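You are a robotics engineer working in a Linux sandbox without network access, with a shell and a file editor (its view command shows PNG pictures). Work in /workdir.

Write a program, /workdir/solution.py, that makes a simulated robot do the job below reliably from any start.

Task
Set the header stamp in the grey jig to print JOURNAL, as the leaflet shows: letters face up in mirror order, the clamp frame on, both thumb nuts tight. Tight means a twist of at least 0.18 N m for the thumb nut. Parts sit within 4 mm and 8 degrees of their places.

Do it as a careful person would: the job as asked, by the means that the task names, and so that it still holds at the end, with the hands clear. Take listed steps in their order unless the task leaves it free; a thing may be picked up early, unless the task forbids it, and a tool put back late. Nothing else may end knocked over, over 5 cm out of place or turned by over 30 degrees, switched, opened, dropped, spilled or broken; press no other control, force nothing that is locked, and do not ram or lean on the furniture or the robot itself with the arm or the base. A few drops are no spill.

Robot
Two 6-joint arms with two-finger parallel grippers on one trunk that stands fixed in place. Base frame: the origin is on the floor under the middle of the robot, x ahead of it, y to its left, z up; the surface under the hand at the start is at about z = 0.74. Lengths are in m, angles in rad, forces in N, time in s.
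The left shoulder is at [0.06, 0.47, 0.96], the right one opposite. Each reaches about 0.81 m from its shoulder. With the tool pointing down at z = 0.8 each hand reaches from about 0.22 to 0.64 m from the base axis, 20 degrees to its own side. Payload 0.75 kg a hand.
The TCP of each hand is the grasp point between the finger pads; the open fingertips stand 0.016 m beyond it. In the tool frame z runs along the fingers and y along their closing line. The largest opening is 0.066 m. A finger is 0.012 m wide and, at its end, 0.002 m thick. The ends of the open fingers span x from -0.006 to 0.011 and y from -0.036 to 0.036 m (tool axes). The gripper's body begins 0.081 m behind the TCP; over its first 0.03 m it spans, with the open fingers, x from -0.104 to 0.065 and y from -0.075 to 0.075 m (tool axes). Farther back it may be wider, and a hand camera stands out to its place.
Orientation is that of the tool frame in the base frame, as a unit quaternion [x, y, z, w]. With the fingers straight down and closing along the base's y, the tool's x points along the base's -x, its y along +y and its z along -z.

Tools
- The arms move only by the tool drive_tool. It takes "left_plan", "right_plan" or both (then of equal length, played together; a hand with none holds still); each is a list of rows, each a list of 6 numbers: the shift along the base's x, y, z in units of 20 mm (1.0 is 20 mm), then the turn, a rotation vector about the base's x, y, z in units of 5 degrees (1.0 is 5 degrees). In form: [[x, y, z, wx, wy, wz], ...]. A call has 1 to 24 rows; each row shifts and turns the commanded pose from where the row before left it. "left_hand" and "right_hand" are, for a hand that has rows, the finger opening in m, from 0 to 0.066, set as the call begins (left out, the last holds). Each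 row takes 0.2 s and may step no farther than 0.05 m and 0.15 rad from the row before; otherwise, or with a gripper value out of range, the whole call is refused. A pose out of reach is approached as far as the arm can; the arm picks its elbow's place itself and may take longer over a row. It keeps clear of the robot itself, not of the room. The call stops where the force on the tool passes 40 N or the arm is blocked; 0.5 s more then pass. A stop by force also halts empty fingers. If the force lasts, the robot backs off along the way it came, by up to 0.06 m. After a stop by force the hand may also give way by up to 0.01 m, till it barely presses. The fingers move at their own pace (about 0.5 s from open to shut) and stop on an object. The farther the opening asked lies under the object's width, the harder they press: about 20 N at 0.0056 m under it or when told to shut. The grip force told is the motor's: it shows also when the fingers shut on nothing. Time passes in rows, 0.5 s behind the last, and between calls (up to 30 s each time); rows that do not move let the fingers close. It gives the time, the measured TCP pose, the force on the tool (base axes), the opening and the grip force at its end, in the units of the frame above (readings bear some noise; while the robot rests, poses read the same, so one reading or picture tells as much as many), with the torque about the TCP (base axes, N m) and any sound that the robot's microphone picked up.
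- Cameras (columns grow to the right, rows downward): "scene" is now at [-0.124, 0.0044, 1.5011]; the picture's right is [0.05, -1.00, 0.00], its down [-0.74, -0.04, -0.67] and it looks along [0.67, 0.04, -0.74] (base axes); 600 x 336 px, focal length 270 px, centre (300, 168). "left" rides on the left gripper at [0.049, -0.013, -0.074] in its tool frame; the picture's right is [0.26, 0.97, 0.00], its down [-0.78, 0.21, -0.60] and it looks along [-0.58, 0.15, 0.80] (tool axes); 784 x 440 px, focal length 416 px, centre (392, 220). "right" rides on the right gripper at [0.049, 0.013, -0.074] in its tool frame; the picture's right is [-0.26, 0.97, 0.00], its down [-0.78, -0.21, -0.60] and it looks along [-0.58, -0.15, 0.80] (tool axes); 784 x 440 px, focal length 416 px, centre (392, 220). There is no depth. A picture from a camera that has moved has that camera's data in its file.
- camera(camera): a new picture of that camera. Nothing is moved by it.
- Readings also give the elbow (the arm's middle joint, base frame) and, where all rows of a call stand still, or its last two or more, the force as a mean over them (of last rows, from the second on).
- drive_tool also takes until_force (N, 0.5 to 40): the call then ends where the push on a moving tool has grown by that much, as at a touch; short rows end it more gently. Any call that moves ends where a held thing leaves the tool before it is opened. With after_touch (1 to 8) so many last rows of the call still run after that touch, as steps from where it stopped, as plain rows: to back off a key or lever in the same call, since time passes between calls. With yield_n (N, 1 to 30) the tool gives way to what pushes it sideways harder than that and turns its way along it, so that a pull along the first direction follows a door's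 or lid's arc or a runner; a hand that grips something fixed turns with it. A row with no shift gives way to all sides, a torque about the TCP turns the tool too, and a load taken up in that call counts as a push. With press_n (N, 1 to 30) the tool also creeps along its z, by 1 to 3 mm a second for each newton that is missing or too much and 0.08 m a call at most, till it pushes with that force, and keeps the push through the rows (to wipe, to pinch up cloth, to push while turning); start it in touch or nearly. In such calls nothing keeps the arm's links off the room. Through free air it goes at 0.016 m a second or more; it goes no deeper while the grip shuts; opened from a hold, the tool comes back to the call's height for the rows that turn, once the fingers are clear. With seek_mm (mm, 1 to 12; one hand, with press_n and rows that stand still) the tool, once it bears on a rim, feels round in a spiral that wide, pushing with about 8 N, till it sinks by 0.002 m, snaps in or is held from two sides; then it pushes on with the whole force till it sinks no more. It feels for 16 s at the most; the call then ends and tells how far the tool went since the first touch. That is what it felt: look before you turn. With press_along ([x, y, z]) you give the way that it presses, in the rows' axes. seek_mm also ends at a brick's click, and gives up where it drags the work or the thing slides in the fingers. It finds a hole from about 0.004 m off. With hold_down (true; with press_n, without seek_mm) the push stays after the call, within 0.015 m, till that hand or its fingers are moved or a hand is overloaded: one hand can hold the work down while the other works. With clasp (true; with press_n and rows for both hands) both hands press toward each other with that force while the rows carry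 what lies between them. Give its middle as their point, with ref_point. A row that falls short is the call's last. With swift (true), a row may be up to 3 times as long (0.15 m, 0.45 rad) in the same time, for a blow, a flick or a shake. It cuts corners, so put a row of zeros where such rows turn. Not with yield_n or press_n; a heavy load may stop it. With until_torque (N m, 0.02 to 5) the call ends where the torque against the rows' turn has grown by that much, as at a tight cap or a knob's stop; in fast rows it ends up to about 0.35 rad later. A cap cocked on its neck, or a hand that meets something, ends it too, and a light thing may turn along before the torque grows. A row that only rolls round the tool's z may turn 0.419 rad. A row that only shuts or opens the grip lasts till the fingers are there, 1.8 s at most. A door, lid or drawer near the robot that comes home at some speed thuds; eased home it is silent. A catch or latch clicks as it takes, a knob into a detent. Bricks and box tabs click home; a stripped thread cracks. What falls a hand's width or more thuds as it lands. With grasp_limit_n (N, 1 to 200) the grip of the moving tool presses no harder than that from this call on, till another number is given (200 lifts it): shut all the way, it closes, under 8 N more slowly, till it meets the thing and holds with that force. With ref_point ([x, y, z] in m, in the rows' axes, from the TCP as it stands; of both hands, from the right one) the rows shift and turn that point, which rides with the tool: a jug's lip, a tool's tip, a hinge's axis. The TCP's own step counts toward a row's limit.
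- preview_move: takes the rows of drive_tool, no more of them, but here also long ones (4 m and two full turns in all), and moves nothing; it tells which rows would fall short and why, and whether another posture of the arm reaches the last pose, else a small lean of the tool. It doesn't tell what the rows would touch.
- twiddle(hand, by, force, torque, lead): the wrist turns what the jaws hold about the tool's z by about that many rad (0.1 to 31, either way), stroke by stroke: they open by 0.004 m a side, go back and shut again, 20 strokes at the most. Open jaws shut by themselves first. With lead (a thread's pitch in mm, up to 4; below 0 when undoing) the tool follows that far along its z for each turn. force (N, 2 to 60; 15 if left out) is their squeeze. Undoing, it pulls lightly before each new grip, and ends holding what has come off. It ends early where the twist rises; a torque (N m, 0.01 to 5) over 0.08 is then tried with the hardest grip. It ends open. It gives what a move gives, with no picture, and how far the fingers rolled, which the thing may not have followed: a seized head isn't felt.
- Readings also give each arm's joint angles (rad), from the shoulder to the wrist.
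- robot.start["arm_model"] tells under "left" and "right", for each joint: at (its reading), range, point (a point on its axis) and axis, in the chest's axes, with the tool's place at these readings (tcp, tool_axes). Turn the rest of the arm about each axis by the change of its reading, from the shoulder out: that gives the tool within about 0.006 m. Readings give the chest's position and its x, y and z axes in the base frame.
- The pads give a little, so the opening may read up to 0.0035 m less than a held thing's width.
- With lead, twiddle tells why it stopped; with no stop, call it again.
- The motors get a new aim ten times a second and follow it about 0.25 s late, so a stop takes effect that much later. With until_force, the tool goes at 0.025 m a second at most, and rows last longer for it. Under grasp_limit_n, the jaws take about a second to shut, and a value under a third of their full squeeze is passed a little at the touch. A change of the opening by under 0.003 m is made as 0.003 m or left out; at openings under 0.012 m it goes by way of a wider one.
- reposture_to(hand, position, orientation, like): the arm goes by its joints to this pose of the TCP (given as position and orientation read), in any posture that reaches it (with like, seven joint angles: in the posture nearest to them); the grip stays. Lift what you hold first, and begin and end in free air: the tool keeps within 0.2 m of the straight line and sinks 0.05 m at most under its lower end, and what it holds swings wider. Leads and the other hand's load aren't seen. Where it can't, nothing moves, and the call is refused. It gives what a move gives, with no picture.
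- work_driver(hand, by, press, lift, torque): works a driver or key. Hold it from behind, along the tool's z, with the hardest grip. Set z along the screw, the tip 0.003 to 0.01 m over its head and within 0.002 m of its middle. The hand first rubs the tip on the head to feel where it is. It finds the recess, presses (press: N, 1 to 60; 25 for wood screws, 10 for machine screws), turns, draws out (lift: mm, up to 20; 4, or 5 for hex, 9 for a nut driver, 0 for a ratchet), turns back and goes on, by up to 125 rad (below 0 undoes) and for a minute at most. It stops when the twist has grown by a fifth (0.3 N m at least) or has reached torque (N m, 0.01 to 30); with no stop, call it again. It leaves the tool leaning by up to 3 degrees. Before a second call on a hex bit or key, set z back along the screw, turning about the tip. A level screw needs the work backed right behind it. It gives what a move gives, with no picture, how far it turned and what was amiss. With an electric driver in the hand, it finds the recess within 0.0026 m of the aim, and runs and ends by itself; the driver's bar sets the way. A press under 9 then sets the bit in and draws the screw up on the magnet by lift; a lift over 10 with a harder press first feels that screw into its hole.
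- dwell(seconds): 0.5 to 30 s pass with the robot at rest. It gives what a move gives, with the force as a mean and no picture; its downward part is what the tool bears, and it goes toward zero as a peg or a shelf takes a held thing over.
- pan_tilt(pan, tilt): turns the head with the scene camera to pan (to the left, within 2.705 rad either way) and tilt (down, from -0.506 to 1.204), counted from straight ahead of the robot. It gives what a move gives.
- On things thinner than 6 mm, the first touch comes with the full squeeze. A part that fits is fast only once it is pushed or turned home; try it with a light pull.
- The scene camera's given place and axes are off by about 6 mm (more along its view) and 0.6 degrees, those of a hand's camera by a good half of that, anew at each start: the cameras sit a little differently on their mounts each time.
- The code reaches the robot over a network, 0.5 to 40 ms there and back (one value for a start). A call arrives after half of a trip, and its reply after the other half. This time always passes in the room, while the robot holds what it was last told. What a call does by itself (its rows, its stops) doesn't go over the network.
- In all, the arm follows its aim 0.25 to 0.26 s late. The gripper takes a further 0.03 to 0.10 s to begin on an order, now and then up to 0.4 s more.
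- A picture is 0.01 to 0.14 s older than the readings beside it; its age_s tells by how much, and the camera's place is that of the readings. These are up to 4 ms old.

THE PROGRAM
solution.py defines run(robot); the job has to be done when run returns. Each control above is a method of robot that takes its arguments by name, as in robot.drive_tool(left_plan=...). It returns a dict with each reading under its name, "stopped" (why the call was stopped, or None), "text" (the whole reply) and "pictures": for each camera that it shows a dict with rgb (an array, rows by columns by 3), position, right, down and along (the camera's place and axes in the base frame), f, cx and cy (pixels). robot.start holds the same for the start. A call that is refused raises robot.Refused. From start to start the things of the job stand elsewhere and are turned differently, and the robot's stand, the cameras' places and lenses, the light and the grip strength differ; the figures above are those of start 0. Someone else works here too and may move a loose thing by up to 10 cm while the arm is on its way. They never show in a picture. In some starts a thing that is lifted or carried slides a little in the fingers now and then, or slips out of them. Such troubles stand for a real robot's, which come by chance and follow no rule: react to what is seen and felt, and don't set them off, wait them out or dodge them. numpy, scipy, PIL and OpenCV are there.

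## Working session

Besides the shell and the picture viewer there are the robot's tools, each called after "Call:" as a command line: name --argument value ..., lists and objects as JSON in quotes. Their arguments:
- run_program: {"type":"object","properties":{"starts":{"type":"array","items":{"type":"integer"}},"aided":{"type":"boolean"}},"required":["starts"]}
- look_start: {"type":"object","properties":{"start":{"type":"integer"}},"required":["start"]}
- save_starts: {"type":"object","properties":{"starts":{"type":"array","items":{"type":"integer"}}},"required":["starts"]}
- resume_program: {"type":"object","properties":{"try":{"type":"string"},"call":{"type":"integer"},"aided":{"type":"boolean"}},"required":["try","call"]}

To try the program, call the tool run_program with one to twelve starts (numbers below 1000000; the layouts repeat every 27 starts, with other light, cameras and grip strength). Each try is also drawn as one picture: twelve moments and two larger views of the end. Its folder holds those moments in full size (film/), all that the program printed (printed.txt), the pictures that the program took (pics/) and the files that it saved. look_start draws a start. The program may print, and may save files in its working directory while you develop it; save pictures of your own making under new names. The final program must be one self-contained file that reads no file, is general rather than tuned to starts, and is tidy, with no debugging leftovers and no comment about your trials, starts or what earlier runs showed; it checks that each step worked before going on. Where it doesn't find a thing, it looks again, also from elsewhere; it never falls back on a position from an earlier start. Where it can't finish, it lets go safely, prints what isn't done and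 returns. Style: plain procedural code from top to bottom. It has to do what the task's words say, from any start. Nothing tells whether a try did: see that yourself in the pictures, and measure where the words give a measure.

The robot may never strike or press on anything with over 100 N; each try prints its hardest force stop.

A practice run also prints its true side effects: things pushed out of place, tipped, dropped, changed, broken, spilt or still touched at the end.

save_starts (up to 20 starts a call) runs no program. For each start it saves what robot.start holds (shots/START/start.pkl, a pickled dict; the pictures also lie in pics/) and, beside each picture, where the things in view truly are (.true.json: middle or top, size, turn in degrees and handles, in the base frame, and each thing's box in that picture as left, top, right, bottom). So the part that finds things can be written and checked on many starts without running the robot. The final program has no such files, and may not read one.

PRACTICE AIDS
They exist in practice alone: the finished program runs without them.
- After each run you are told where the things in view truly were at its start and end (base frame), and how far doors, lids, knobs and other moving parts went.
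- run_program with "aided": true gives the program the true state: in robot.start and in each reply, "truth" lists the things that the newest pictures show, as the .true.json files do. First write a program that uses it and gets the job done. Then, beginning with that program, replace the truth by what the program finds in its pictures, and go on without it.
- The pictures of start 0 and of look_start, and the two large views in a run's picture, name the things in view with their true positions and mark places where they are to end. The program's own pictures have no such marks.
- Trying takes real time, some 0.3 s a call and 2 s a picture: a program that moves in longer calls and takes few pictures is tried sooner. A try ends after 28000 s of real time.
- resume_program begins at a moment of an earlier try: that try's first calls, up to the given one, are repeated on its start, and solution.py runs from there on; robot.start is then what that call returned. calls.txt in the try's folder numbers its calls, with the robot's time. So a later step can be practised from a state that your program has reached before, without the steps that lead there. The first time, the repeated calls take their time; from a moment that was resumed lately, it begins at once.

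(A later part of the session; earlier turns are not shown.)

```bash
cd /workdir && cat src/a_geom.py src/b_kin.py src/b_shapes.py
```

```text
from itertools import cycle
from types import SimpleNamespace as Bag

import cv2
import numpy as np
from scipy.spatial import cKDTree
from scipy.spatial.transform import Rotation

TABLE = 740.0
X, Y, Z = np.eye(3)


# ---------------------------------------------------------------- poses (4 x 4, in mm)

def pose(p=(0, 0, 0), R=None):
    T = np.eye(4)
    T[:3, 3] = p
    if R is not None:
        T[:3, :3] = R
    return T


def turn(axis, degrees):
    return Rotation.from_rotvec(np.radians(degrees) * np.asarray(axis, float)).as_matrix()


def inv(T):
    return pose(-T[:3, :3].T @ T[:3, 3], T[:3, :3].T)


def carry(T, points):
    return np.asarray(points, float) @ T[:3, :3].T + T[:3, 3]


def moved(T, step):
    """T shifted by step[:3] and turned about its own origin by step[3:], both in outer axes."""
    step = np.r_[step, np.zeros(6 - len(step))]
    return pose(T[:3, 3] + step[:3], Rotation.from_rotvec(step[3:]).as_matrix() @ T[:3, :3])


def between(A, B):
    """The step that takes pose A to pose B."""
    return np.r_[B[:3, 3] - A[:3, 3], Rotation.from_matrix(B[:3, :3] @ A[:3, :3].T).as_rotvec()]


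def norm(v):
    return np.linalg.norm(v, axis=-1)


def yaw_of(T):
    return np.degrees(np.arctan2(T[1, 0] - T[0, 1], T[0, 0] + T[1, 1]))


def lean_of(T):
    return np.degrees(np.arccos(np.clip(T[2, 2], -1, 1)))


def spread(shift, lean, yaw=None):
    """Covariance of a pose step from its deviations in mm and degrees."""
    return np.diag(np.r_[np.ones(3) * shift, np.radians([lean, lean, lean if yaw is None else yaw])] ** 2)


# ---------------------------------------------------------------- the arm's geometry

SHOULDER_SIDE = {"left": 1, "right": -1}
UPPER_ARM, FOREARM, HAND = np.array([60.0, 0, 300]), 300.0, 199.7
BENT = np.arctan2(UPPER_ARM[0], UPPER_ARM[2])


def about(axis, angle):
    c, s = np.cos(angle), np.sin(angle)
    return np.array([[c, 0, s], [0, 1, 0], [-s, 0, c]] if axis == "y" else [[c, -s, 0], [s, c, 0], [0, 0, 1]])


def links(shoulder, q):
    """The tool's pose, and a point on each joint's axis and that axis."""
    waist = about("z", q[0])
    fore = waist @ about("y", q[1] + q[2])
    rolled = fore @ about("z", q[3])
    hand = rolled @ about("y", q[4])
    elbow = shoulder + waist @ about("y", q[1]) @ UPPER_ARM
    wrist = elbow + FOREARM * fore[:, 2]
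    tool = pose(wrist + HAND * hand[:, 2], hand @ about("z", q[5]))
    return (tool, np.array([shoulder, shoulder, elbow, wrist, wrist, wrist]),
            np.array([Z, waist[:, 1], waist[:, 1], fore[:, 2], rolled[:, 1], hand[:, 2]]))


def forward(shoulder, q):
    return links(shoulder, q)[0]


def joints(shoulder, T):
    """The joint angles for one or many tool poses, elbow up; the arm is nearly stretched where a pose is too far."""
    w = T[..., :3, 3] - HAND * T[..., :3, 2] - shoulder
    upper = norm(UPPER_ARM)
    elbow = np.arccos(np.clip((norm(w) ** 2 - upper ** 2 - FOREARM ** 2) / (2 * upper * FOREARM), -1, 0.985))
    pitch = np.arctan2(norm(w[..., :2]), w[..., 2]) - np.arctan2(FOREARM * np.sin(elbow), upper + FOREARM * np.cos(elbow))
    waist = np.arctan2(w[..., 1], w[..., 0])
    (cw, cf), (sw, sf) = np.cos([waist, pitch + elbow]), np.sin([waist, pitch + elbow])
    fore = np.moveaxis(np.array([[cw * cf, sw * cf, -sf], [-sw, cw, 0 * cw], [cw * sf, sw * sf, cf]]), (0, 1), (-2, -1))
    M = fore @ T[..., :3, :3]
    return np.stack([waist, pitch - BENT, elbow + BENT, np.arctan2(M[..., 1, 2], M[..., 0, 2]),
                     np.arccos(np.clip(M[..., 2, 2], -1, 1)), np.arctan2(M[..., 2, 1], -M[..., 2, 0])], -1)


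# ---------------------------------------------------------------- where the hands truly are
# An arm's errors: six joint offsets, the shift of its base, and the step of its camera on the hand.

ERROR_DOUBT = np.r_[0.02, 0.008, 0.008, 0.045, 0.045, 0.045, 6, 4, 3, 2.5, 2.5, 2.5, 0.005, 0.005, 0.005]
STAMP_DOUBT = np.r_[25, 25, 0.1]


def true_tool(arm, q):
    return forward(arm.shoulder + arm.errors[6:9], q + arm.errors[:6])


def read_joints(arm, T):
    """The joint readings at which the tool truly stands at pose T."""
    return joints(arm.shoulder + arm.errors[6:9], T) - arm.errors[:6]


def true_camera(arm, q):
    return true_tool(arm, q) @ moved(arm.mount, arm.errors[9:])


def stamp_steps(world, arm, q):
    """How each unknown moves the stamp's pose against the pose at which this arm's camera sees it."""
    tool, points, axes = links(arm.shoulder + arm.errors[6:9], q + arm.errors[:6])
    hand, eye, middle = tool[:3, :3].T, true_camera(arm, q)[:3, 3], world.stamp.pose[:3, 3]
    steps, first = np.zeros((33, 6)), 0 if arm.name == "left" else 15
    steps[first:first + 15] = -np.block([[np.cross(axes, middle - points), axes], [np.eye(3), 0 * hand],
                                         [hand, 0 * hand], [np.cross(hand, middle - eye), hand]])
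    steps[30:] = np.eye(6)[[0, 1, 5]]
    return steps.T


def calibrate(world):
    """Fits both arms' errors and the stamp's place to all sightings of the stamp."""
    prior = np.diag(np.r_[ERROR_DOUBT, ERROR_DOUBT, STAMP_DOUBT] ** -2.0)
    left, right = world.arms
    for _ in range(5):
        values = np.r_[left.errors, right.errors, between(world.stamp.first, world.stamp.pose)[[0, 1, 5]]]
        known, pull = prior.copy(), -prior @ values
        for sight in world.sights:
            J = stamp_steps(world, sight.arm, sight.q)
            miss = between(world.stamp.pose, true_camera(sight.arm, sight.q) @ sight.pose)
            weight = sight.known / (1 + sight.misfit / 20)
            known += J.T @ weight @ J
            pull += J.T @ weight @ miss
        world.doubt = np.linalg.inv(known)
        step = world.doubt @ pull
        left.errors, right.errors = left.errors + step[:15], right.errors + step[15:30]
        world.stamp.pose = moved(world.stamp.pose, [step[30], step[31], 0, 0, 0, step[32]])
        for sight in world.sights:
            miss = between(world.stamp.pose, true_camera(sight.arm, sight.q) @ sight.pose)
            sight.misfit = miss @ sight.known @ miss


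# ---------------------------------------------------------------- the parts' shapes (origin: middle of the underside)

INK = 5
WOOD, RED = (195, 150, 100), (175, 42, 42)
BRASS, GREY = ((165, 125, 40), (115, 70, 18)), ((75, 80, 90), (55, 58, 62))
WALNUT, STEEL = ((105, 72, 58), (70, 45, 32)), ((185, 185, 190), (165, 165, 168))
BLACK, BEECH = ((52, 55, 63), (38, 39, 42)), ((170, 135, 95), (125, 95, 62))
WHITE, SHADE = ((205, 200, 195), (170, 160, 150)), ((45, 25, 12), (45, 25, 12))
SIDES = (-1, 1)
FLOOR, RIM, POCKET_END, STUD_Y, STUD_TOP, FRAME_TOP = 30.0, 38.0, 56.9, 92.1, 58.0, 46.0
THREAD_TOP, NUT_WIDTH = 52.0, 25.5
WORD = "JOURNAL"
WIDTH = {"J": 12.0, "O": 17.9, "U": 16.4, "R": 15.9, "N": 16.8, "A": 17.5, "L": 13.8}
ROUND = np.c_[np.cos(np.arange(20) * np.pi / 10), np.sin(np.arange(20) * np.pi / 10)]
GLYPHS = {  # anticlockwise outlines, clockwise holes; x is the letter's up
    "J": [[(7.9, 0), (7.9, 4.4), (-3.6, 4.4), (-5.3, 4), (-6.7, 2.8), (-7.6, 0.6), (-7.9, -1.5), (-7.8, -3.6), (-5.5, -4.3),
           (-5.5, -2), (-5.1, -0.7), (-3.9, 0)]],
    "O": [ROUND * (8.05, 7.55), ROUND * (4.8, -4.4)],
    "U": [[(8, 6.8), (-2, 6.8), (-4.3, 6.3), (-6.3, 4.9), (-7.6, 2.7), (-8.1, 0), (-7.6, -2.7), (-6.3, -4.9), (-4.3, -6.3),
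           (-2, -6.8), (8, -6.8), (8, -3.5), (-2.2, -3.5), (-3.7, -2.9), (-4.6, -1.5), (-4.85, 0), (-4.6, 1.5), (-3.7, 2.9),
           (-2.2, 3.5), (8, 3.5)]],
    "R": [[(8, -6.55), (8, -2), (7.7, 0), (6.7, 1.8), (5, 2.9), (3, 3.2), (1.1, 2.8), (-0.7, 1.5), (-8, 6.55), (-8, 2.75),
           (-3, -0.6), (-1.7, -2.3), (-1.7, -2.95), (-8, -2.95), (-8, -6.55)],
          [(4.9, -2.95), (1.6, -2.95), (2.1, -0.5), (3.4, -0.1), (4.6, -1.1)]],
    "N": [[(8, 7), (-8, 7), (-8, 4.35), (2.1, -3.9), (-8, -3.9), (-8, -7), (8, -7), (8, -4.35), (-2.1, 3.9), (8, 3.9)]],
    "A": [[(8, 1), (-8, 7.3), (-8, 4.15), (-3.7, 2.45), (-3.7, -2.45), (-8, -4.15), (-8, -7.3), (8, -1)],
          [(2.5, 0), (-0.5, -1.15), (-0.5, 1.15)]],
    "L": [[(8, -5.55), (8, -1.9), (-4.9, -1.9), (-4.9, 5.5), (-8, 5.5), (-8, -5.55)]],
}


def box(x, y, z, paint):
    ends = np.array([x if np.ndim(x) else (-x, x), y if np.ndim(y) else (-y, y), z], float)
    return ends.min(1), ends.max(1), 0, paint


def post(y, radius, z, paint):
    return np.array([-radius, y - radius, z[0]], float), np.array([radius, y + radius, z[1]], float), radius, paint


def line(a, b, n):
    a, b = np.array(a, float), np.array(b, float)
    return a + (np.arange(n) + 0.5)[:, None] / n * (b - a), np.tile((b - a) / norm(b - a), (n, 1))


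def rect(x, y, z, nx, ny):
    return [line((-x, s * y, z), (x, s * y, z), nx) for s in SIDES] + [line((s * x, -y, z), (s * x, y, z), ny) for s in SIDES]


def uprights(x, y, z, n):
    return [line((a * x, b * y, z[0]), (a * x, b * y, z[1]), n) for a in SIDES for b in SIDES]


def ring(y, radius, z, n):
    a = np.arange(n) * 2 * np.pi / n
    return np.c_[radius * np.cos(a), y + radius * np.sin(a), z + 0 * a], np.c_[-np.sin(a), np.cos(a), 0 * a]


def assembled(solids, edges, prints=()):
    """An edge is its points and tangents, and maybe the one side from which it shows."""
    return Bag(solids=solids, prints=prints, points=np.vstack([e[0] for e in edges]), tangents=np.vstack([e[1] for e in edges]),
               facing=np.vstack([e[2] if len(e) > 2 else 0 * e[1] for e in edges]))


def grown(shape):
    """A shape's solids with a margin round them."""
    return Bag(solids=[(low - 3, high + 3, radius and radius + 3, paint) for low, high, radius, paint in shape.solids], prints=())


def inked(outlines):
    ink = np.zeros((20 * INK, 20 * INK), np.uint8)
    cv2.fillPoly(ink, [np.round(16 * INK * (np.array(o) + 10)).astype(np.int32) for o in outlines], 1, shift=4)
    return ink


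def stamp_shape():
    solids = [box(31.55, 115.6, (0, 18), GREY), box(22.3, 106.3, (18, FLOOR), WALNUT), box(12, 138, (0, 3.6), GREY)]
    edges = (rect(19.5, 61.9, RIM, 16, 40) + rect(19.5, 61.9, FLOOR, 12, 30) + uprights(19.5, 61.9, (FLOOR, RIM), 3)
             + rect(14.45, POCKET_END, FLOOR, 12, 30) + rect(14.45, POCKET_END, 36.55, 8, 20) + rect(15.6, 58.05, RIM, 8, 20)
             + rect(31.55, 115.6, 18, 14, 40) + rect(12, 138, 3.6, 7, 0))
    for s in SIDES:
        for x, y, top in ((14.45, POCKET_END, 36.55), (15.6, 58.05, RIM)):
            solids += [box((s * x, s * 19.5), 61.9, (FLOOR, top), BRASS), box(19.5, (s * y, s * 61.9), (FLOOR, top), BRASS)]
        solids += [post(s * STUD_Y, 11, (FLOOR, RIM), BRASS), post(s * STUD_Y, 3, (RIM, STUD_TOP - 1), STEEL),
                   post(s * 128.4, 4.5, (3.6, 6.5), STEEL)]
        edges += [ring(s * STUD_Y, 11, RIM, 28), ring(s * STUD_Y, 11, FLOOR, 28), ring(s * STUD_Y, 2, STUD_TOP, 10),
                  ring(s * 128.4, 4.5, 6.5, 12)] + [line((a * 12, s * 117, 3.6), (a * 12, s * 137, 3.6), 6) for a in SIDES]
    return assembled(solids, edges)


def frame_shape():
    solids, edges = [], uprights(19.9, 106, (0.2, 7.7), 3)
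    for z in (0.2, 7.7):
        edges += rect(19.9, 106, z, 20, 50) + rect(10.95, 57.85, z, 12, 30)
    for s in SIDES:
        solids += [box((s * 10.95, s * 19.9), 106, (0.2, 7.7), BLACK), box(19.9, (s * 57.85, s * 106), (0.2, 7.7), BLACK)]
        edges += [ring(s * STUD_Y, 3.7, 7.7, 24)] + [line((a * 11.5, s * 57.85, 7.7), (a * 19.5, s * 57.85, 7.7), 6) for a in SIDES]
    return assembled(solids, edges)


def letter_shape(letter, glyph=True):
    half = WIDTH[letter] / 2
    solids = [box(14, half, (0, 7.5), BEECH), box(10, half, (7.5, 30.5), BEECH), box(9.75, half - 0.2, (30.5, 31), WHITE)]
    edges = (rect(14, half, 0, 10, 6) + rect(14, half, 7.5, 0, 6) + uprights(14, half, (0, 7.5), 3)
             + uprights(9.95, half, (7.5, 30.5), 8) + rect(9.75, half - 0.2, 31, 12, 10)
             + [line((a * 10, b * half, 7.5), (a * 14, b * half, 7.5), 2) for a in SIDES for b in SIDES])
    if not glyph:
        return assembled(solids + [box(7, half - 2.5, (31, 33), (RED, RED))], edges + rect(10, half, 7.5, 0, 4))
    for outline in map(np.array, GLYPHS[letter]):
        for a, b in zip(outline, np.roll(outline, -1, 0)):
            for z, side in ((31, 1), (33, -1)):
                points, tangents = line((*a, z), (*b, z), max(1, int(norm(b - a) / 1.3)))
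                edges.append((points, tangents, side * np.cross(tangents, Z)))
    ink = inked(GLYPHS[letter])
    return assembled(solids, edges, [(33, ink, RED), (32, ink, (110, 25, 25))])


def nut_shape():
    return assembled([post(0, 12.6, (4, 13), BRASS), post(0, 7.6, (0, 4), BRASS)],
                     [ring(0, 12.6, 13, 72), ring(0, 12.6, 4, 48), ring(0, 3.2, 13, 36), ring(0, 7.6, 0, 48), ring(0, 3.2, 0, 24)],
                     [(z, inked([3.2 * ROUND]), SHADE[0]) for z in (-0.05, 13.05)])


STAMP, FRAME, NUT = stamp_shape(), frame_shape(), nut_shape()
LETTERS = {letter: letter_shape(letter) for letter in WORD}
BLANKS = {letter: letter_shape(letter, False) for letter in WORD}
FINGER_PARTS = [np.array([[x, y, z] for x, y, z in ((5, 0, 16.5), (-5, 0, 16.5), (5, 2, 16.5), (-5, 2, 16.5), (21, 0, -45),
                                                    (-18, 0, -45), (21, 21, -45), (-18, 21, -45))], float),
                np.array([[x, y, z] for y in (0, 26) for x, z in ((20, -43), (25.5, -48), (28, -55), (27, -62), (-10, -62),
                                                                   (-10, -45))], float)]
```

```bash
cd /workdir && cat src/d_arms.py src/e_plan.py
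```

```text
# ---------------------------------------------------------------- moving the soft arms
# A joint rests behind its aim, by gravity and against the way it last turned. So every exact move ends alike,
# coming down from above, and what it misses by is taken off the next aim.

DOWN = turn(Y, 180)
SINKING = np.array([-0.004, -0.006, -0.003, 0, 0, 0])
RISING = np.array([0.006, -0.034, -0.014, 0, 0, 0])
HALTED = np.array([0, -0.018, -0.007, 0, 0, 0])
WIDE, CLEAR, REACH = 66.0, TABLE + 80, 600.5
HAND_ENDS = np.array([[x, y, z] for x, half, z in ((-6, 35, 16), (6, 35, 16), (65, 30, -61), (65, 60, -81), (-104, 45, -81),
                                                   (-70, 75, -81), (40, 75, -81)) for y in (-half, half)], float)


def take_readings(world, reply):
    world.time = reply["t"]
    for arm in world.arms:
        turned = Rotation.from_quat(reply[arm.name + "_orientation"]).as_matrix()
        arm.q = joints(arm.shoulder, pose(1000 * np.array(reply[arm.name + "_position"]), turned))
        arm.straight = reply[arm.name + "_joint angles"][3] < BENT + 0.08
        arm.gap = 1000 * reply[arm.name + "_finger_gap"]
        arm.twist = -turned[:, 2] @ reply[arm.name + "_wrist_torque"]


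def tool_of(arm):
    return true_tool(arm, arm.q)


def holding(arm):
    return arm.gap > arm.width - 6


def reset_aim(arm):
    arm.aim, arm.miss = forward(arm.shoulder, arm.q + HALTED), np.zeros(6)


def bend_elbow(world, arm):
    """Brings back an elbow that has reached its straight position, from which rows don't lead back."""
    q = arm.q + [0, -0.3, 0.45, 0, -0.15, 0]
    T = forward(arm.shoulder, q)
    take_readings(world, world.robot.reposture_to(hand=arm.name, position=(T[:3, 3] / 1000).tolist(), like=np.insert(q, 2, 0).tolist(),
                                                  orientation=Rotation.from_matrix(T[:3, :3]).as_quat().tolist()))


def within_reach(arm, aim):
    outward = carry(aim, -HAND * Z) - arm.shoulder
    return moved(aim, min(0.0, REACH / norm(outward) - 1) * outward)


def rows_for(step):
    return max(norm(step[:3]) / 49, norm(step[3:]) / 0.147)


def drive(world, arm, steps, gap=None, pace=1.0, **options):
    """Moves the arm's aim by these steps. False where the robot stopped the move or fell short of it."""
    rows, aim = [], arm.aim
    for step in steps:
        count = int(rows_for(step) / pace) + 1
        rows += [(np.r_[step[:3] / 20, np.degrees(step[3:]) / 5] / count).tolist()] * count
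        aim = moved(aim, step)
    fingers = {} if gap is None else {arm.name + "_hand": min(gap, WIDE) / 1000}
    for first in range(0, len(rows), 24):
        reply = world.robot.drive_tool(**{arm.name + "_plan": rows[first:first + 24]}, **(fingers if first == 0 else {}), **options)
        take_readings(world, reply)
        if reply["stopped"] or "out of reach" in reply["text"] or arm.straight:
            if arm.straight:
                bend_elbow(world, arm)
            reset_aim(arm)
            return False
    arm.aim = aim
    return True


def roll(world, arm, angle, **options):
    """Rolls the hand about the line of its fingers, in long rows where the robot takes them."""
    step = np.r_[0, 0, 0, angle * arm.aim[:3, 2]]
    try:
        return drive(world, arm, [step], pace=2.8, **options)
    except world.robot.Refused:
        return drive(world, arm, [step], **options)


def follow(world, arm, path, gap=None):
    """Aims the arm at these joint angles in turn."""
    aims = [arm.aim] + [within_reach(arm, moved(forward(arm.shoulder, q), -arm.miss)) for q in path]
    return drive(world, arm, [between(a, b) for a, b in zip(aims, aims[1:])], gap)


def set_fingers(world, arm, gap):
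    drive(world, arm, [np.zeros(6)], gap)


def lowest(arm, tool):
    ends = HAND_ENDS if arm.load is None else np.vstack([HAND_ENDS, carry(arm.grip, arm.load.shape.points)])
    return carry(tool, ends)[:, 2].min()


def aloft(arm, tool):
    return moved(tool, max(0.0, CLEAR - lowest(arm, tool)) * Z)


def drawn_back(tool):
    """Where the hand may turn without coming near what stands at the back of the table."""
    return moved(tool, min(0.0, 570 - tool[0, 3]) * X)


def lift_path(arm, height):
    rises = [rise for rise in (2, 12, 32) if rise < height - 2] + [height]
    return [read_joints(arm, moved(tool_of(arm), rise * Z)) + RISING for rise in rises]


def last_stretch(arm, tool):
    """Aims that bring the tool down to a pose with shoulder and elbow both sinking, however far the arm is stretched."""
    wrist = carry(tool, -HAND * Z)
    lifted = read_joints(arm, tool) - [0, 11 / norm(wrist - arm.shoulder), 0.01, 0, 0, 0]
    rise = carry(true_tool(arm, lifted), -HAND * Z) - wrist
    leads = ((1, RISING), (0.8, RISING * [1, 0.5, 1, 0, 0, 0]), (0.5, SINKING), (0.2, SINKING), (0, SINKING))
    return [read_joints(arm, moved(tool, share * rise)) + lead for share, lead in leads]


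def learn_miss(arm, tool, gain):
    """Allows in further aims for what the hand has missed this pose by."""
    arm.miss = arm.miss + gain * between(forward(arm.shoulder, read_joints(arm, tool)), forward(arm.shoulder, arm.q))


def way_to(arm, tool):
    """Aims that lead up, over all that stands on the table, and from above to a true pose of the tool."""
    now, above = tool_of(arm), aloft(arm, moved(tool, 14 * Z))
    path = lift_path(arm, aloft(arm, now)[2, 3] - now[2, 3])
    if norm(between(now, tool)[3:]) > 0.3 or norm((tool - now)[:2, 3]) > 60:
        a, b = read_joints(arm, drawn_back(aloft(arm, now))), read_joints(arm, drawn_back(above))
        fine = [read_joints(arm, aloft(arm, drawn_back(true_tool(arm, q)))) + RISING for q in np.linspace(a, b, 150)]
        for q, onward in zip(fine, fine[1:]):
            if rows_for(between(forward(arm.shoulder, path[-1]), forward(arm.shoulder, onward))) > 0.98:
                path.append(q)
    if above[2, 3] > tool[2, 3] + 16:
        path.append(read_joints(arm, above) + RISING)
    return path + last_stretch(arm, tool)


def travel(world, arm, tool, gap=None):
    arrived = any(follow(world, arm, way_to(arm, tool), gap) for _ in range(2))
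    if arrived:
        learn_miss(arm, tool, 0.9)
        arm.aim, arm.miss = moved(arm.aim, 0.15 * arm.miss), 0.85 * arm.miss
    return arrived


def park(world, arm):
    place = pose((300, 0.85 * arm.shoulder[1], 980), DOWN)
    if norm(between(tool_of(arm), place)[:3]) > 45:
        travel(world, arm, place)


def height_play(arm, tool):
    """How many times more than usual the hand's height scatters, where the arm is nearly stretched."""
    return float(np.clip(0.65 / (read_joints(arm, tool)[2] - BENT), 1, 2))


def line_up(world, arm, grip, goal, tolerance, length=0.0, gap=None):
    """Comes down, anew if need be, till the pose `grip` (in the tool's axes) meets its goal; length weighs the yaw."""
    tool, first_miss, heights = goal @ inv(grip), arm.miss, []
    play = height_play(arm, tool)
    for attempt in range(6):
        rise = lift_path(arm, 2) if tool_of(arm)[2, 3] < tool[2, 3] + 8 else []
        if not follow(world, arm, rise + last_stretch(arm, tool), gap if attempt == 0 else None):
            return False
        miss = between(goal, tool_of(arm) @ grip)
        heights.append(miss[2] / play)
        if sum(height > 6 for height in heights) > 1 or len(heights) > 3 and min(heights[-4:]) > 2:
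            arm.miss = first_miss
            return False
        learn_miss(arm, tool, 0.85 if norm(miss[:3]) > 5 * play else 0.6)
        if norm(miss[:2]) + length * abs(miss[5]) < tolerance * (1 + 0.15 * attempt) and abs(miss[2]) < 2.5 * play:
            return True
    return False


def sink(world, arm, grip, goal):
    """Goes on down to the goal. Gives the height over it at which the pose `grip` stays."""
    now = tool_of(arm) @ grip
    count = int(max(0.0, now[2, 3] - goal[2, 3]) / 4.5) + 1
    heights = np.linspace(now[2, 3] - goal[2, 3], 0, count + 1)[1:]
    follow(world, arm, [read_joints(arm, moved(goal, height * Z) @ inv(grip)) + SINKING for height in heights])
    return (tool_of(arm) @ grip)[2, 3] - goal[2, 3]


def swing(world, arm, tool, shifts):
    """Swings the fingers round a pose by the wrist alone, which sticks far less than the arm."""
    wrist, aims = carry(tool, -HAND * Z), []
    for x, y, yaw in shifts:
        R = Rotation.from_rotvec(np.cross(tool[:3, 2], (x, y, 0)) / HAND + np.radians(yaw) * tool[:3, 2]).as_matrix() @ tool[:3, :3]
        aims.append(read_joints(arm, pose(wrist + HAND * R[:, 2], R)) + SINKING)
    follow(world, arm, aims)


def work_down(world, arm, goal, enough):
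    """Sinks the held part, wiggling it where it is held up, till it is within `enough` of the goal's height."""
    for reach in (0, 2, 3.5):
        if reach:
            turns = np.linspace(0, 4 * np.pi, 15)
            circles = np.c_[reach * np.cos(turns), reach * np.sin(turns), 0.35 * reach * np.sin(1.5 * turns)]
            swing(world, arm, moved(goal, -reach * Z) @ inv(arm.grip), [*circles, np.zeros(3)])
        else:
            sink(world, arm, arm.grip, goal)
        if not holding(arm):
            break
        if (tool_of(arm) @ arm.grip)[2, 3] - goal[2, 3] < enough:
            return True
    return False


# ---------------------------------------------------------------- choosing grips

CORNER, CELLS, COARSE = np.array([150.0, -640.0]), (700, 1280), 4
LIMITS = np.array([[-2.6, -1.2, BENT + 0.33, -2.9, 0.25, -2.95], [2.6, 1.205, 2.6, 2.9, 2.12, 2.95]])
EASE, DREAD = np.array([0.3, 0.08, 0.45, 0.3, 0.3, 0.4]), np.array([3, 3, 5, 3, 3, 3])
OPENING, PAD, DETOUR = 15.0, 11.0, 7.0
TRUNK = (205.0, 845.0)  # its front and its top


def finger_points(rises):
    """Points round a finger, and for each how much of the spare opening it takes."""
    rows = [(x, y, 16 - d, spare) for d in rises for x in (-6 - 0.2 * d, 0, 6 + 0.33 * d)
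            for y, spare in ((-1, 0), (0, 0.5), (0, 1), (2 + 0.31 * d, 1))]
    return np.array(rows, float)


TIPS, KNUCKLES = finger_points((0, 4, 8, 12, 16, 22)), finger_points((34, 48, 62, 76))
PALM = np.array([[x, y, -81] for x in np.linspace(-104, 65, 11) for y in np.linspace(-75, 75, 9)
                 if abs(y) < 76 + min(0, x + 70, 40 - x) * 0.8] + [[65, y, -61] for y in (-30, -10, 10, 30)], float)


def grip_at(point, closing, tilt, roll=0):
    """The tool's pose with its pads on a point: closing line turned from y, rolled off the level, tool tilted about it."""
    R = turn(Z, closing) @ turn(X, roll) @ turn(Y, tilt) @ DOWN
    return pose(np.array(point, float) - PAD * R[:, 2], R)


def over_tips(tilt):
    return 5 * np.cos(np.radians(tilt)) + 6 * abs(np.sin(np.radians(tilt)))


def new_part(name, shape, grips, symmetry, fuss):
    """grips: (tool pose, width held, effort); fuss: the lean of the tool, in degrees, that begins to matter at the stamp."""
    tools, widths, efforts = map(np.array, zip(*grips))
    turns = np.array([pose(R=turn(Z, 360 * k / symmetry)) for k in range(symmetry)])
    return Bag(name=name, shape=shape, tools=tools, widths=widths, efforts=efforts, turns=turns, fuss=fuss,
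               pose=None, last=None, goal=None, done=False, fallen=False, unread=False, waits=False, tries=0)


def new_parts():
    parts, tilts = {}, range(-180, 180, 5)
    for letter in WORD:
        grips = [(grip_at((0, y, 25), closing, tilt), 20, (y / 4) ** 2)
                 for closing in (-90, 90) for tilt in range(-115, 116, 5) for y in (-7, -4, -2, 0, 1, 2, 3, 4, 5, 7)]
        grips += [(grip_at((x, 0, z), closing, tilt), WIDTH[letter], 2 + (x / 5) ** 2)
                  for closing in (0, 180) for tilt in tilts for x in (-5, 0, 5) for z in (12, 24)]
        parts[letter] = new_part(letter, LETTERS[letter], grips, 1, 16)
    grips = [(grip_at((0, y, 1.5 + over_tips(tilt)), 90, tilt), 40, (y / 18) ** 2)
             for tilt in range(-42, 43, 3) for y in range(-80, 81, 10)]
    grips += [(grip_at((np.sign(tilt), side * 81.9, 1.5 + over_tips(tilt)), 0, tilt), 48.2, 4) for tilt in range(-36, 37, 3) for side in SIDES]
    parts["frame"] = new_part("frame", FRAME, grips, 2, 20)
    grips = [(grip_at((0, 0, 3.2 + over_tips(tilt)), 0, tilt), NUT_WIDTH, 0) for tilt in [*range(-52, 53, 2), -1, 1]]
    grips += [(grip_at((0, 0, 8.5 if tilt < 125 else 11.5 - over_tips(180 - tilt)), 0, side * tilt), NUT_WIDTH, 0)
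              for tilt in range(56, 181, 2) for side in SIDES]
    for name in ("first nut", "second nut"):
        parts[name] = new_part(name, NUT, grips, 36, 16)
    return parts


def cells(points):
    return np.clip((points[..., :2] - CORNER).astype(int), 0, np.array(CELLS) - 1)


def standing(world, but=None):
    """The shapes and poses of all that is known to stand on the table."""
    return [(STAMP, world.stamp.pose)] + [(p.shape, p.pose) for p in world.parts.values() if p.pose is not None and p is not but]


def height_maps(world, part):
    """Heights over the table of all but one part, the robot's trunk included, grown sideways by 1, 4, 7 and 16 mm."""
    covered = cv2.resize((~world.bare).astype(np.uint8), CELLS[::-1], interpolation=cv2.INTER_NEAREST)
    heights = (11.0 * covered - 7 * cv2.erode(covered, np.ones((29, 29), np.uint8))).astype(np.float32)
    for shape, T in standing(world, part) + world.rests:
        for low, high, radius, _ in shape.solids:
            outline = (low + high)[:2] / 2 + radius * ROUND if radius else [(x, y) for x in (low[0], high[0]) for y in (low[1], high[1])]
            corners = carry(T, [(*xy, z) for xy in outline for z in (low[2], high[2] + 2 * (shape is not NUT and bool(shape.prints)))])
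            inside = np.zeros(CELLS, np.uint8)
            cv2.fillConvexPoly(inside, cv2.convexHull(cells(corners)[:, ::-1].astype(np.int32)), 1)
            heights[inside > 0] = np.maximum(heights[inside > 0], corners[:, 2].max() - TABLE)
    heights[:int(TRUNK[0] - CORNER[0])] = TRUNK[1] - TABLE
    back = max(world.stamp.pose[0, 3] + 200, 0 if part.pose is None else part.pose[0, 3] + 45)
    heights = np.maximum(heights, 4 * (CORNER[0] + np.arange(CELLS[0], dtype=np.float32)[:, None] - np.float32(back)))
    return [cv2.dilate(heights, cv2.getStructuringElement(cv2.MORPH_ELLIPSE, (2 * r + 1,) * 2)) for r in (1, 4, 7, 16)]


def strain(arm, tools):
    """How near tool poses bring the arm to its limits; inf beyond them."""
    q = read_joints(arm, tools)
    room = np.minimum(q - LIMITS[0], LIMITS[1] - q)
    return np.where(room.min(-1) > 0, np.maximum(0, 1 - room / EASE) ** 2 @ DREAD, np.inf)


def clearance(heights, tools, points):
    placed = points @ tools[:, :3, :3].transpose(0, 2, 1) + tools[:, None, :3, 3]
    i = cells(placed)
    return (placed[..., 2] - TABLE - heights[i[..., 0], i[..., 1]]).min(1)


def both_fingers(points, widths):
    one = points[:, :3] + (widths[:, None] + OPENING * points[:, 3])[..., None] / 2 * Y
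    return np.concatenate([one, one * [1, -1, 1]], 1)


def slant(tools):
    return np.degrees(np.arccos(np.clip(-tools[..., 2, 2], -1, 1)))


def grip_costs(arm, part, place, tools, widths, maps):
    """For each symmetry of a part at a place and each grip: how awkward it is; inf where the hand can't be there."""
    tools = place @ part.turns[:, None] @ tools
    costs, ok = np.full(tools.shape[:2], np.inf), slant(tools) < 53
    costs[ok] = np.maximum(strain(arm, tools[ok]), strain(arm, pose(28 * Z) @ tools[ok])) + (slant(tools[ok]) / 28) ** 2
    ok = np.isfinite(costs)
    if ok.any():
        tools, widths = tools[ok], np.broadcast_to(widths, ok.shape)[ok]
        tips = both_fingers(TIPS, widths)
        body = np.concatenate([both_fingers(KNUCKLES, widths), np.broadcast_to(PALM, (len(tools), *PALM.shape))], 1)
        free = (clearance(maps[0], tools, tips) > 0.2) & (clearance(maps[2], tools, body) > 3)
        tight = 1.0 * (clearance(maps[1], tools, tips) < 0.2) + np.clip((16 - clearance(maps[3], tools, body)) / 6, 0, 3)
        costs[ok] += np.where(free, tight, np.inf)
    return costs


def free_spots(part, maps, yaws):
    """Poses on the bare table, with room all round, where a part can be put down to be taken anew."""
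    room = cv2.distanceTransform((maps[0] < 1).astype(np.uint8), cv2.DIST_L2, 5)
    x, y = np.meshgrid(np.arange(290.0, 470, 15), np.arange(-260.0, 261, 15))
    points, spots = np.c_[x.ravel(), y.ravel(), np.full(x.size, TABLE)], []
    axis = np.outer(np.linspace(-1, 1, 7), Y) * max(0, part.shape.points[:, 1].max() - 20)
    for yaw in yaws:
        i = cells(points[:, None] + axis @ turn(Z, yaw).T)
        least = room[i[..., 0], i[..., 1]].min(1)
        worth = np.where(least > 34, np.minimum(least, 65) - norm(points[:, :2] - [370, 0]) / 8, -np.inf)
        for _ in range(3):
            best = worth.argmax()
            if np.isfinite(worth[best]):
                spots.append(pose(points[best], turn(Z, yaw)))
            worth[norm(points - points[best]) < 70] = -np.inf
    return spots


def lying(part, spot, R):
    """The pose of a part that is turned by R and touches the table at a spot."""
    points = part.shape.points @ R.T
    return spot @ pose(-np.r_[(points.min(0) + points.max(0))[:2] / 2, points[:, 2].min()], R)


def stopovers(world, part, maps, endings):
    """Poses at which to let a part go on the table, each with the cost of going on from there.

    A fallen part may be let go a little aslant, to tip upright, or lying, to be turned further with the next grip."""
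    upright = [np.eye(3)] + [turn(axis, 13 * side) for axis in (X, Y) for side in SIDES if part.fallen]
    ways = [(upright, endings, 360 // len(part.turns))]
    if part.fallen:
        sides = [(X, 90), (X, 180)] if part.shape is NUT else [(X, 90), (X, -90), (Y, 100), (Y, -100), (X, 180)]
        for axis, angle in sides:
            quarters = round(abs(angle) / 90)
            left = slant(part.tools) - 90 * (quarters - 1)
            raising = np.where(left < 56, 30 * quarters + (left / 28) ** 2 + part.efforts, np.inf)
            ways.append(([turn(axis, angle)], [raising, raising], 360 if abs(angle) < 180 else 360 // len(part.turns)))
    for turns, later, yaws in ways:
        for spot in free_spots(part, maps, range(0, yaws, 30)):
            onward = min((grip_costs(arm, part, lying(part, spot, turns[0]), part.tools[ok], part.widths[ok], maps) + costs[ok]).min(initial=np.inf)
                         for arm, costs in zip(world.arms, later) for ok in [np.isfinite(costs)])
            for R in turns if np.isfinite(onward) else ():
                yield lying(part, spot, R), onward + DETOUR


def cheapest_way(world, part, maps, tools, widths, beginnings, leeway, direct):
    """The best of these grips and where to take the part with it: to its goal, or first to a free spot."""
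    def at_goal(arm, tools, widths):
        return grip_costs(arm, part, part.goal @ pose(leeway), tools, widths, maps) + (slant(tools) / part.fuss) ** 2

    def consider(best, arm, place, costs, final):
        total = beginnings[arm.name].min(0) + costs.min(0)
        k = total.argmin()
        if total[k] >= best.cost:
            return best
        return Bag(cost=total[k], arm=arm, width=widths[k], final=final, place=place @ part.turns[costs[:, k].argmin()],
                   grip=inv(part.turns[beginnings[arm.name][:, k].argmin()] @ tools[k]))

    best, arms = Bag(cost=np.inf), [arm for arm in world.arms if np.isfinite(beginnings[arm.name]).any()]
    for arm in arms if direct and not (part.fallen or part.waits) else ():
        best = consider(best, arm, part.goal, at_goal(arm, tools, widths), True)
    if best.cost > DETOUR and arms:
        anyhow = np.where(slant(part.tools) < 30, 0 if part.fallen else 25, np.inf)
        endings = [np.minimum(at_goal(arm, part.tools, part.widths).min(0), anyhow) + part.efforts for arm in world.arms]
        for spot, onward in stopovers(world, part, maps, endings):
            for arm in arms if onward < best.cost else ():
                best = consider(best, arm, spot, grip_costs(arm, part, moved(spot, leeway[2] * Z), tools, widths, maps) + onward, False)
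    return best


def plan_pick(world, part):
    """Where no grip is quite free, the fingers may come to rest on what lies beside the part."""
    maps = height_maps(world, part)
    for give in (0, 4, 9):
        lower = [np.maximum(heights - give, 0) for heights in maps]
        picks = {arm.name: grip_costs(arm, part, part.pose, part.tools, part.widths, lower) + part.efforts for arm in world.arms}
        ok = np.isfinite(np.vstack(list(picks.values()))).any(0)
        plan = cheapest_way(world, part, maps, part.tools[ok], part.widths[ok], {name: c[:, ok] for name, c in picks.items()}, Z, True)
        if np.isfinite(plan.cost):
            break
    return plan


def plan_place(world, arm, direct):
    holds = {other.name: np.full((1, 1), 0 if other is arm else np.inf) for other in world.arms}
    leeway = (0, 2.5 * (arm.load.name in WORD), 3.5)
    return cheapest_way(world, arm.load, height_maps(world, arm.load), inv(arm.grip)[None], np.array([arm.width]), holds, leeway, direct)
```

```bash
cd /workdir && cat src/c_vision.py
```

```text
# ---------------------------------------------------------------- fitting shapes to pictures

def project(view, points):
    c = carry(inv(view.cam), points)
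    return view.f * c[..., :2] / np.maximum(c[..., 2:], 1.0) + view.centre


def rays(view, pixels):
    pixels = np.asarray(pixels, float)
    return np.concatenate([(pixels - view.centre) / view.f, np.ones(pixels.shape[:-1] + (1,))], -1) @ view.cam[:3, :3].T


def on_level(view, pixels, z):
    d = rays(view, pixels)
    return view.cam[:3, 3] + d * ((z - view.cam[2, 3]) / np.minimum(d[..., 2], -1e-3))[..., None]


def sample(image, pixels):
    pixels = pixels.astype(np.float32)
    flat = pixels.reshape(len(pixels), -1, 2)
    out = cv2.remap(image, flat, None, cv2.INTER_LINEAR, borderMode=cv2.BORDER_REPLICATE)
    return out.reshape(pixels.shape[:-1] + image.shape[2:])


def in_view(view, pixels):
    u, v = np.round(pixels).astype(int).reshape(-1, 2).T
    h, w = view.free.shape
    ok = (u >= 2) & (u < w - 2) & (v >= 2) & (v < h - 2)
    ok[ok] = view.free[v[ok], u[ok]]
    return ok.reshape(pixels.shape[:-1])


def cast(shape, T, eye, directions):
    """Where rays from the eye first meet a shape (inf where they miss), and its colour there."""
    o = carry(inv(T), eye)
    d = directions @ T[:3, :3]
    d = np.where(np.abs(d) < 1e-9, 1e-9, d)
    depth, colour = np.full(len(d), np.inf), np.zeros((len(d), 3))
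    for low, high, radius, (top, side) in shape.solids:
        a, b = (low - o) / d, (high - o) / d
        near, far = np.minimum(a, b), np.maximum(a, b)
        if radius:
            e = o[:2] - (low + high)[:2] / 2
            aa, bb = (d[:, :2] ** 2).sum(1), d[:, :2] @ e
            square = bb ** 2 - aa * (e @ e - radius ** 2)
            root = np.sqrt(np.abs(square)) * np.sign(square)
            near[:, :2], far[:, :2] = ((-bb - root) / aa)[:, None], ((-bb + root) / aa)[:, None]
        enter = near.max(1)
        hit = (enter < far.min(1)) & (enter > 0) & (enter < depth)
        depth[hit] = enter[hit]
        colour[hit] = np.where((near[hit, 2] >= enter[hit])[:, None], top, side)
    for z, ink, paint in shape.prints:
        reach = (z - o[2]) / d[:, 2]
        cell = np.round((o[:2] + d[:, :2] * np.clip(reach, -1e4, 1e4)[:, None]) * INK + len(ink) / 2).astype(int)
        hit = (reach > 0) & (reach < depth) & ((cell >= 0) & (cell < len(ink))).all(1)
        hit[hit] = ink[cell[hit, 1], cell[hit, 0]] > 0
        depth[hit], colour[hit] = reach[hit], paint
    return depth, colour


def seen_edges(view, shape, T, others=()):
    """The points on a shape's edges that the view can show, with their tangents, in the shape's axes."""
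    eye = view.cam[:3, 3]
    shown = ((carry(inv(T), eye) - shape.points) * shape.facing).sum(1) >= 0
    points, tangents = [shape.points[shown]], [shape.tangents[shown]]
    for low, high, radius, _ in shape.solids:
        if radius:
            middle = (low + high) / 2
            e = (carry(inv(T), eye) - middle)[:2]
            for side in (-1, 1):
                a = np.arctan2(e[1], e[0]) + side * np.arccos(min(1.0, radius / (norm(e) + 1e-9)))
                z = np.arange(low[2] + 1, high[2] - 0.9, 1.5)
                points.append(np.outer(z, Z) + [middle[0] + radius * np.cos(a), middle[1] + radius * np.sin(a), 0])
                tangents.append(np.tile(Z, (len(z), 1)))
    points, tangents = np.vstack(points), np.vstack(tangents)
    world = carry(T, points)
    ok = in_view(view, project(view, world)) & (carry(inv(view.cam), world)[:, 2] > 25)
    points, tangents, d = points[ok], tangents[ok], world[ok] - eye
    ok = np.ones(len(d), bool)
    for other, place in [(shape, T), *others]:
        ok &= cast(other, place, eye, d)[0] > 1 - 0.6 / norm(d)
    return points[ok], tangents[ok]


def edge_steps(view, T, points, tangents):
    """Pixels and normals of edge points, and how a step of the pose moves each along its normal."""
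    world = carry(T, points)
    pixels = project(view, world)
    along = project(view, world + 0.2 * tangents @ T[:3, :3].T) - pixels
    along /= norm(along)[:, None] + 1e-9
    normals = np.c_[-along[:, 1], along[:, 0]]
    c = carry(inv(view.cam), world)
    slope = np.c_[normals, -(normals * c[:, :2]).sum(1) / c[:, 2]] * view.f / c[:, 2:] @ view.cam[:3, :3].T
    return pixels, normals, np.c_[slope, np.cross(world - T[:3, 3], slope)]


def nearest_edges(view, pixels, normals, reach):
    """For each point the offset to the likeliest picture edge along its normal, and that edge's weight."""
    offsets = np.arange(-np.ceil(reach) - 1, np.ceil(reach) + 1.1, 0.5)
    line = pixels[:, None] + offsets[None, :, None] * normals[:, None]
    across = np.c_[-normals[:, 1], normals[:, 0]][:, None]
    profile = sum(sample(view.tone, line + k * across) for k in (-1.5, 0, 1.5)) / 3
    rise = norm(profile[:, 2:] - profile[:, :-2])
    offsets, inner = offsets[2:-2], rise[:, 1:-1]
    peak = (inner >= rise[:, :-2]) & (inner > rise[:, 2:]) & in_view(view, line[:, 2:-2])
    worth = peak * inner / (inner + 8 * view.grain) * np.exp(-0.5 * (offsets / (0.7 * reach)) ** 2)
    k, n = worth.argmax(1), np.arange(len(pixels))
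    a, b, c = rise[n, k], rise[n, k + 1], rise[n, k + 2]
    found = offsets[k] + 0.25 * np.clip((a - c) / np.minimum(a - 2 * b + c, -1e-6), -1, 1)
    return found, np.where(worth[n, k] > 0, b ** 2 / (b ** 2 + (2.5 * view.grain) ** 2), 0)


def fit_edges(view, shape, T, guess, doubt, others=(), reaches=(5, 4, 3, 2.5, 2, 1.5, 1.5)):
    """Refines pose T so that the shape's edges lie on the picture's. guess and doubt are its prior."""
    prior = np.linalg.inv(doubt)
    fit = Bag(pose=T, score=0.0, count=0, known=np.zeros((6, 6)))
    for n, reach in enumerate(reaches):
        if n % 3 == 0:
            points, tangents = seen_edges(view, shape, fit.pose, others)
            if len(points) < 12:
                return Bag(pose=T, score=0.0, count=0, known=np.zeros((6, 6)))
        pixels, normals, J = edge_steps(view, fit.pose, points, tangents)
        offset, strength = nearest_edges(view, pixels, normals, reach)
        step = np.zeros(6)
        for _ in range(4):
            rest = offset - J @ step
            w = strength / (1 + (rest / (0.4 * reach)) ** 2) ** 2 / (1 + reach ** 2 / 2)
            fit.known = J.T * w @ J
            step = np.linalg.solve(fit.known + prior, J.T @ (w * offset) - prior @ between(guess, fit.pose))
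        fit.pose = moved(fit.pose, step)
        fit.score, fit.count = float(np.mean(strength * np.exp(-0.5 * (rest / 0.8) ** 2))), len(points)
    return fit


def painted(view, shape, T, others, ground):
    """Points spread over a shape's picture and a border round it, with the colours expected there."""
    outline = project(view, carry(T, shape.points))
    low, high = outline.min(0), outline.max(0)
    border = 0.12 * (high - low).min() + 3
    low, high = np.maximum(low - border, 0), np.minimum(high + border, view.free.shape[::-1])
    if (high - low).min() < 6:
        return np.zeros((0, 3)), np.zeros((0, 3))
    pixels = low + np.random.default_rng(0).random((2500, 2)) * (high - low)
    pixels = pixels[in_view(view, pixels)]
    eye, d = view.cam[:3, 3], rays(view, pixels)
    depth, colour = cast(shape, T, eye, d)
    on = np.isfinite(depth)
    if on.sum() < 20:
        return np.zeros((0, 3)), np.zeros((0, 3))
    apart, nearest = cKDTree(pixels[on]).query(pixels)
    depth, colour[~on] = depth[on][nearest], ground if ground is not None else 0
    keep = on | ((apart < border) & (ground is not None))
    behind = np.full(len(d), np.inf)
    for other, place in others:
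        reach, paint = cast(other, place, eye, d)
        keep &= ~on | (reach > depth)
        colour[~on & (reach < behind)] = paint[~on & (reach < behind)]
        behind = np.minimum(behind, reach)
    return carry(inv(T), eye + d * depth[:, None])[keep][:450], colour[keep][:450]


def channels(rgb):
    """Lightness, redness and yellowness on a logarithmic scale."""
    mix = np.array([[0.15, 1, 0.3], [0.25, -1, 0.7], [0.05, 0, -1]], np.float32)
    return np.log(np.asarray(rgb, np.float32) + 14) @ mix


def likeness(view, image, points, colours, poses):
    """How well the picture shows these colours at these points, for each pose (1 at best)."""
    pixels = project(view, np.einsum("hij,nj->hni", poses[:, :3, :3], points) + poses[:, None, :3, 3])
    w = in_view(view, pixels)[..., None].astype(np.float32)
    seen, wanted, n = sample(image, pixels), channels(colours)[None], w.sum(1, keepdims=True) + 1e-3
    seen, wanted = w * (seen - (w * seen).sum(1, keepdims=True) / n), w * (wanted - (w * wanted).sum(1, keepdims=True) / n)
    size = np.sqrt((seen ** 2).sum((1, 2)) * (wanted ** 2).sum((1, 2))) + 1e-3
    return (seen * wanted).sum((1, 2)) / size * np.sqrt(w.mean((1, 2)))


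def match_colours(view, shape, guess, doubt, others, ground):
    """Searches round the guess for the pose at which the shape's colours match the picture best."""
    rng = np.random.default_rng(1)
    prior, middle, width = np.linalg.inv(doubt), np.zeros(6), 1.5 * doubt
    for n, (count, blur) in enumerate(((900, 2), (350, 2), (250, 1), (200, 1), (200, 0), (200, 0))):
        if n % 2 == 0:
            points, colours = painted(view, shape, moved(guess, middle), others, ground)
            if len(points) < 40:
                return guess
        steps = middle + rng.standard_normal((count, 6)) @ np.linalg.cholesky(width).T
        poses = np.tile(guess, (count, 1, 1))
        poses[:, :3, 3] += steps[:, :3]
        poses[:, :3, :3] = Rotation.from_rotvec(steps[:, 3:]).as_matrix() @ guess[:3, :3]
        worth = likeness(view, view.colours[blur], points, colours, poses) - 0.002 * (steps @ prior * steps).sum(1)
        best = steps[np.argsort(-worth)[:20]]
        weights = np.linspace(1, 0.2, 20) ** 2
        middle, width = np.average(best, 0, weights), 1.2 * np.cov(best.T, aweights=weights) + 0.03 * width
    return moved(guess, middle)


def locate(view, shape, guess, doubt, others=(), ground=WOOD, search=True):
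    """The pose of a shape in a view, with how well its edges (score) and colours (alike) agree."""
    starts = [guess] + ([match_colours(view, shape, guess, doubt, others, ground)] if search else [])
    fits = [fit_edges(view, shape, T, guess, doubt, others) for T in starts]
    for fit in fits:
        points, colours = painted(view, shape, fit.pose, others, ground)
        fit.alike = float(likeness(view, view.colours[0], points, colours, fit.pose[None])[0]) if len(points) >= 40 else 0.0
    return max(fits, key=lambda fit: fit.score + fit.alike)


def finger_mask(view, tool, gap):
    """True where the fingers leave the view free."""
    hidden = np.zeros(view.rgb.shape[:2], np.uint8)
    for side in (-1, 1):
        for part in FINGER_PARTS:
            corners = project(view, carry(tool, (part + [0, gap / 2, 0]) * [1, side, 1]))
            cv2.fillConvexPoly(hidden, cv2.convexHull(np.round(np.clip(corners, -4000, 4000)).astype(np.int32)), 1)
    return cv2.dilate(hidden, np.ones((7, 7), np.uint8)) == 0


def new_view(picture, cam):
    rgb = np.asarray(picture["rgb"], np.float32)
    view = Bag(rgb=rgb, cam=cam, f=picture["f"], centre=np.array([picture["cx"], picture["cy"]]) - 0.5)
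    view.tone = cv2.GaussianBlur(np.sqrt(rgb + 8), (0, 0), 0.7)
    view.grain = max(0.035, float(np.median(norm(np.diff(view.tone[::3], axis=1)))))
    view.colours = [cv2.GaussianBlur(channels(rgb), (0, 0), blur) for blur in (1.0, 2.0, 4.0)]
    view.free = np.ones(rgb.shape[:2], bool)
    return view
```

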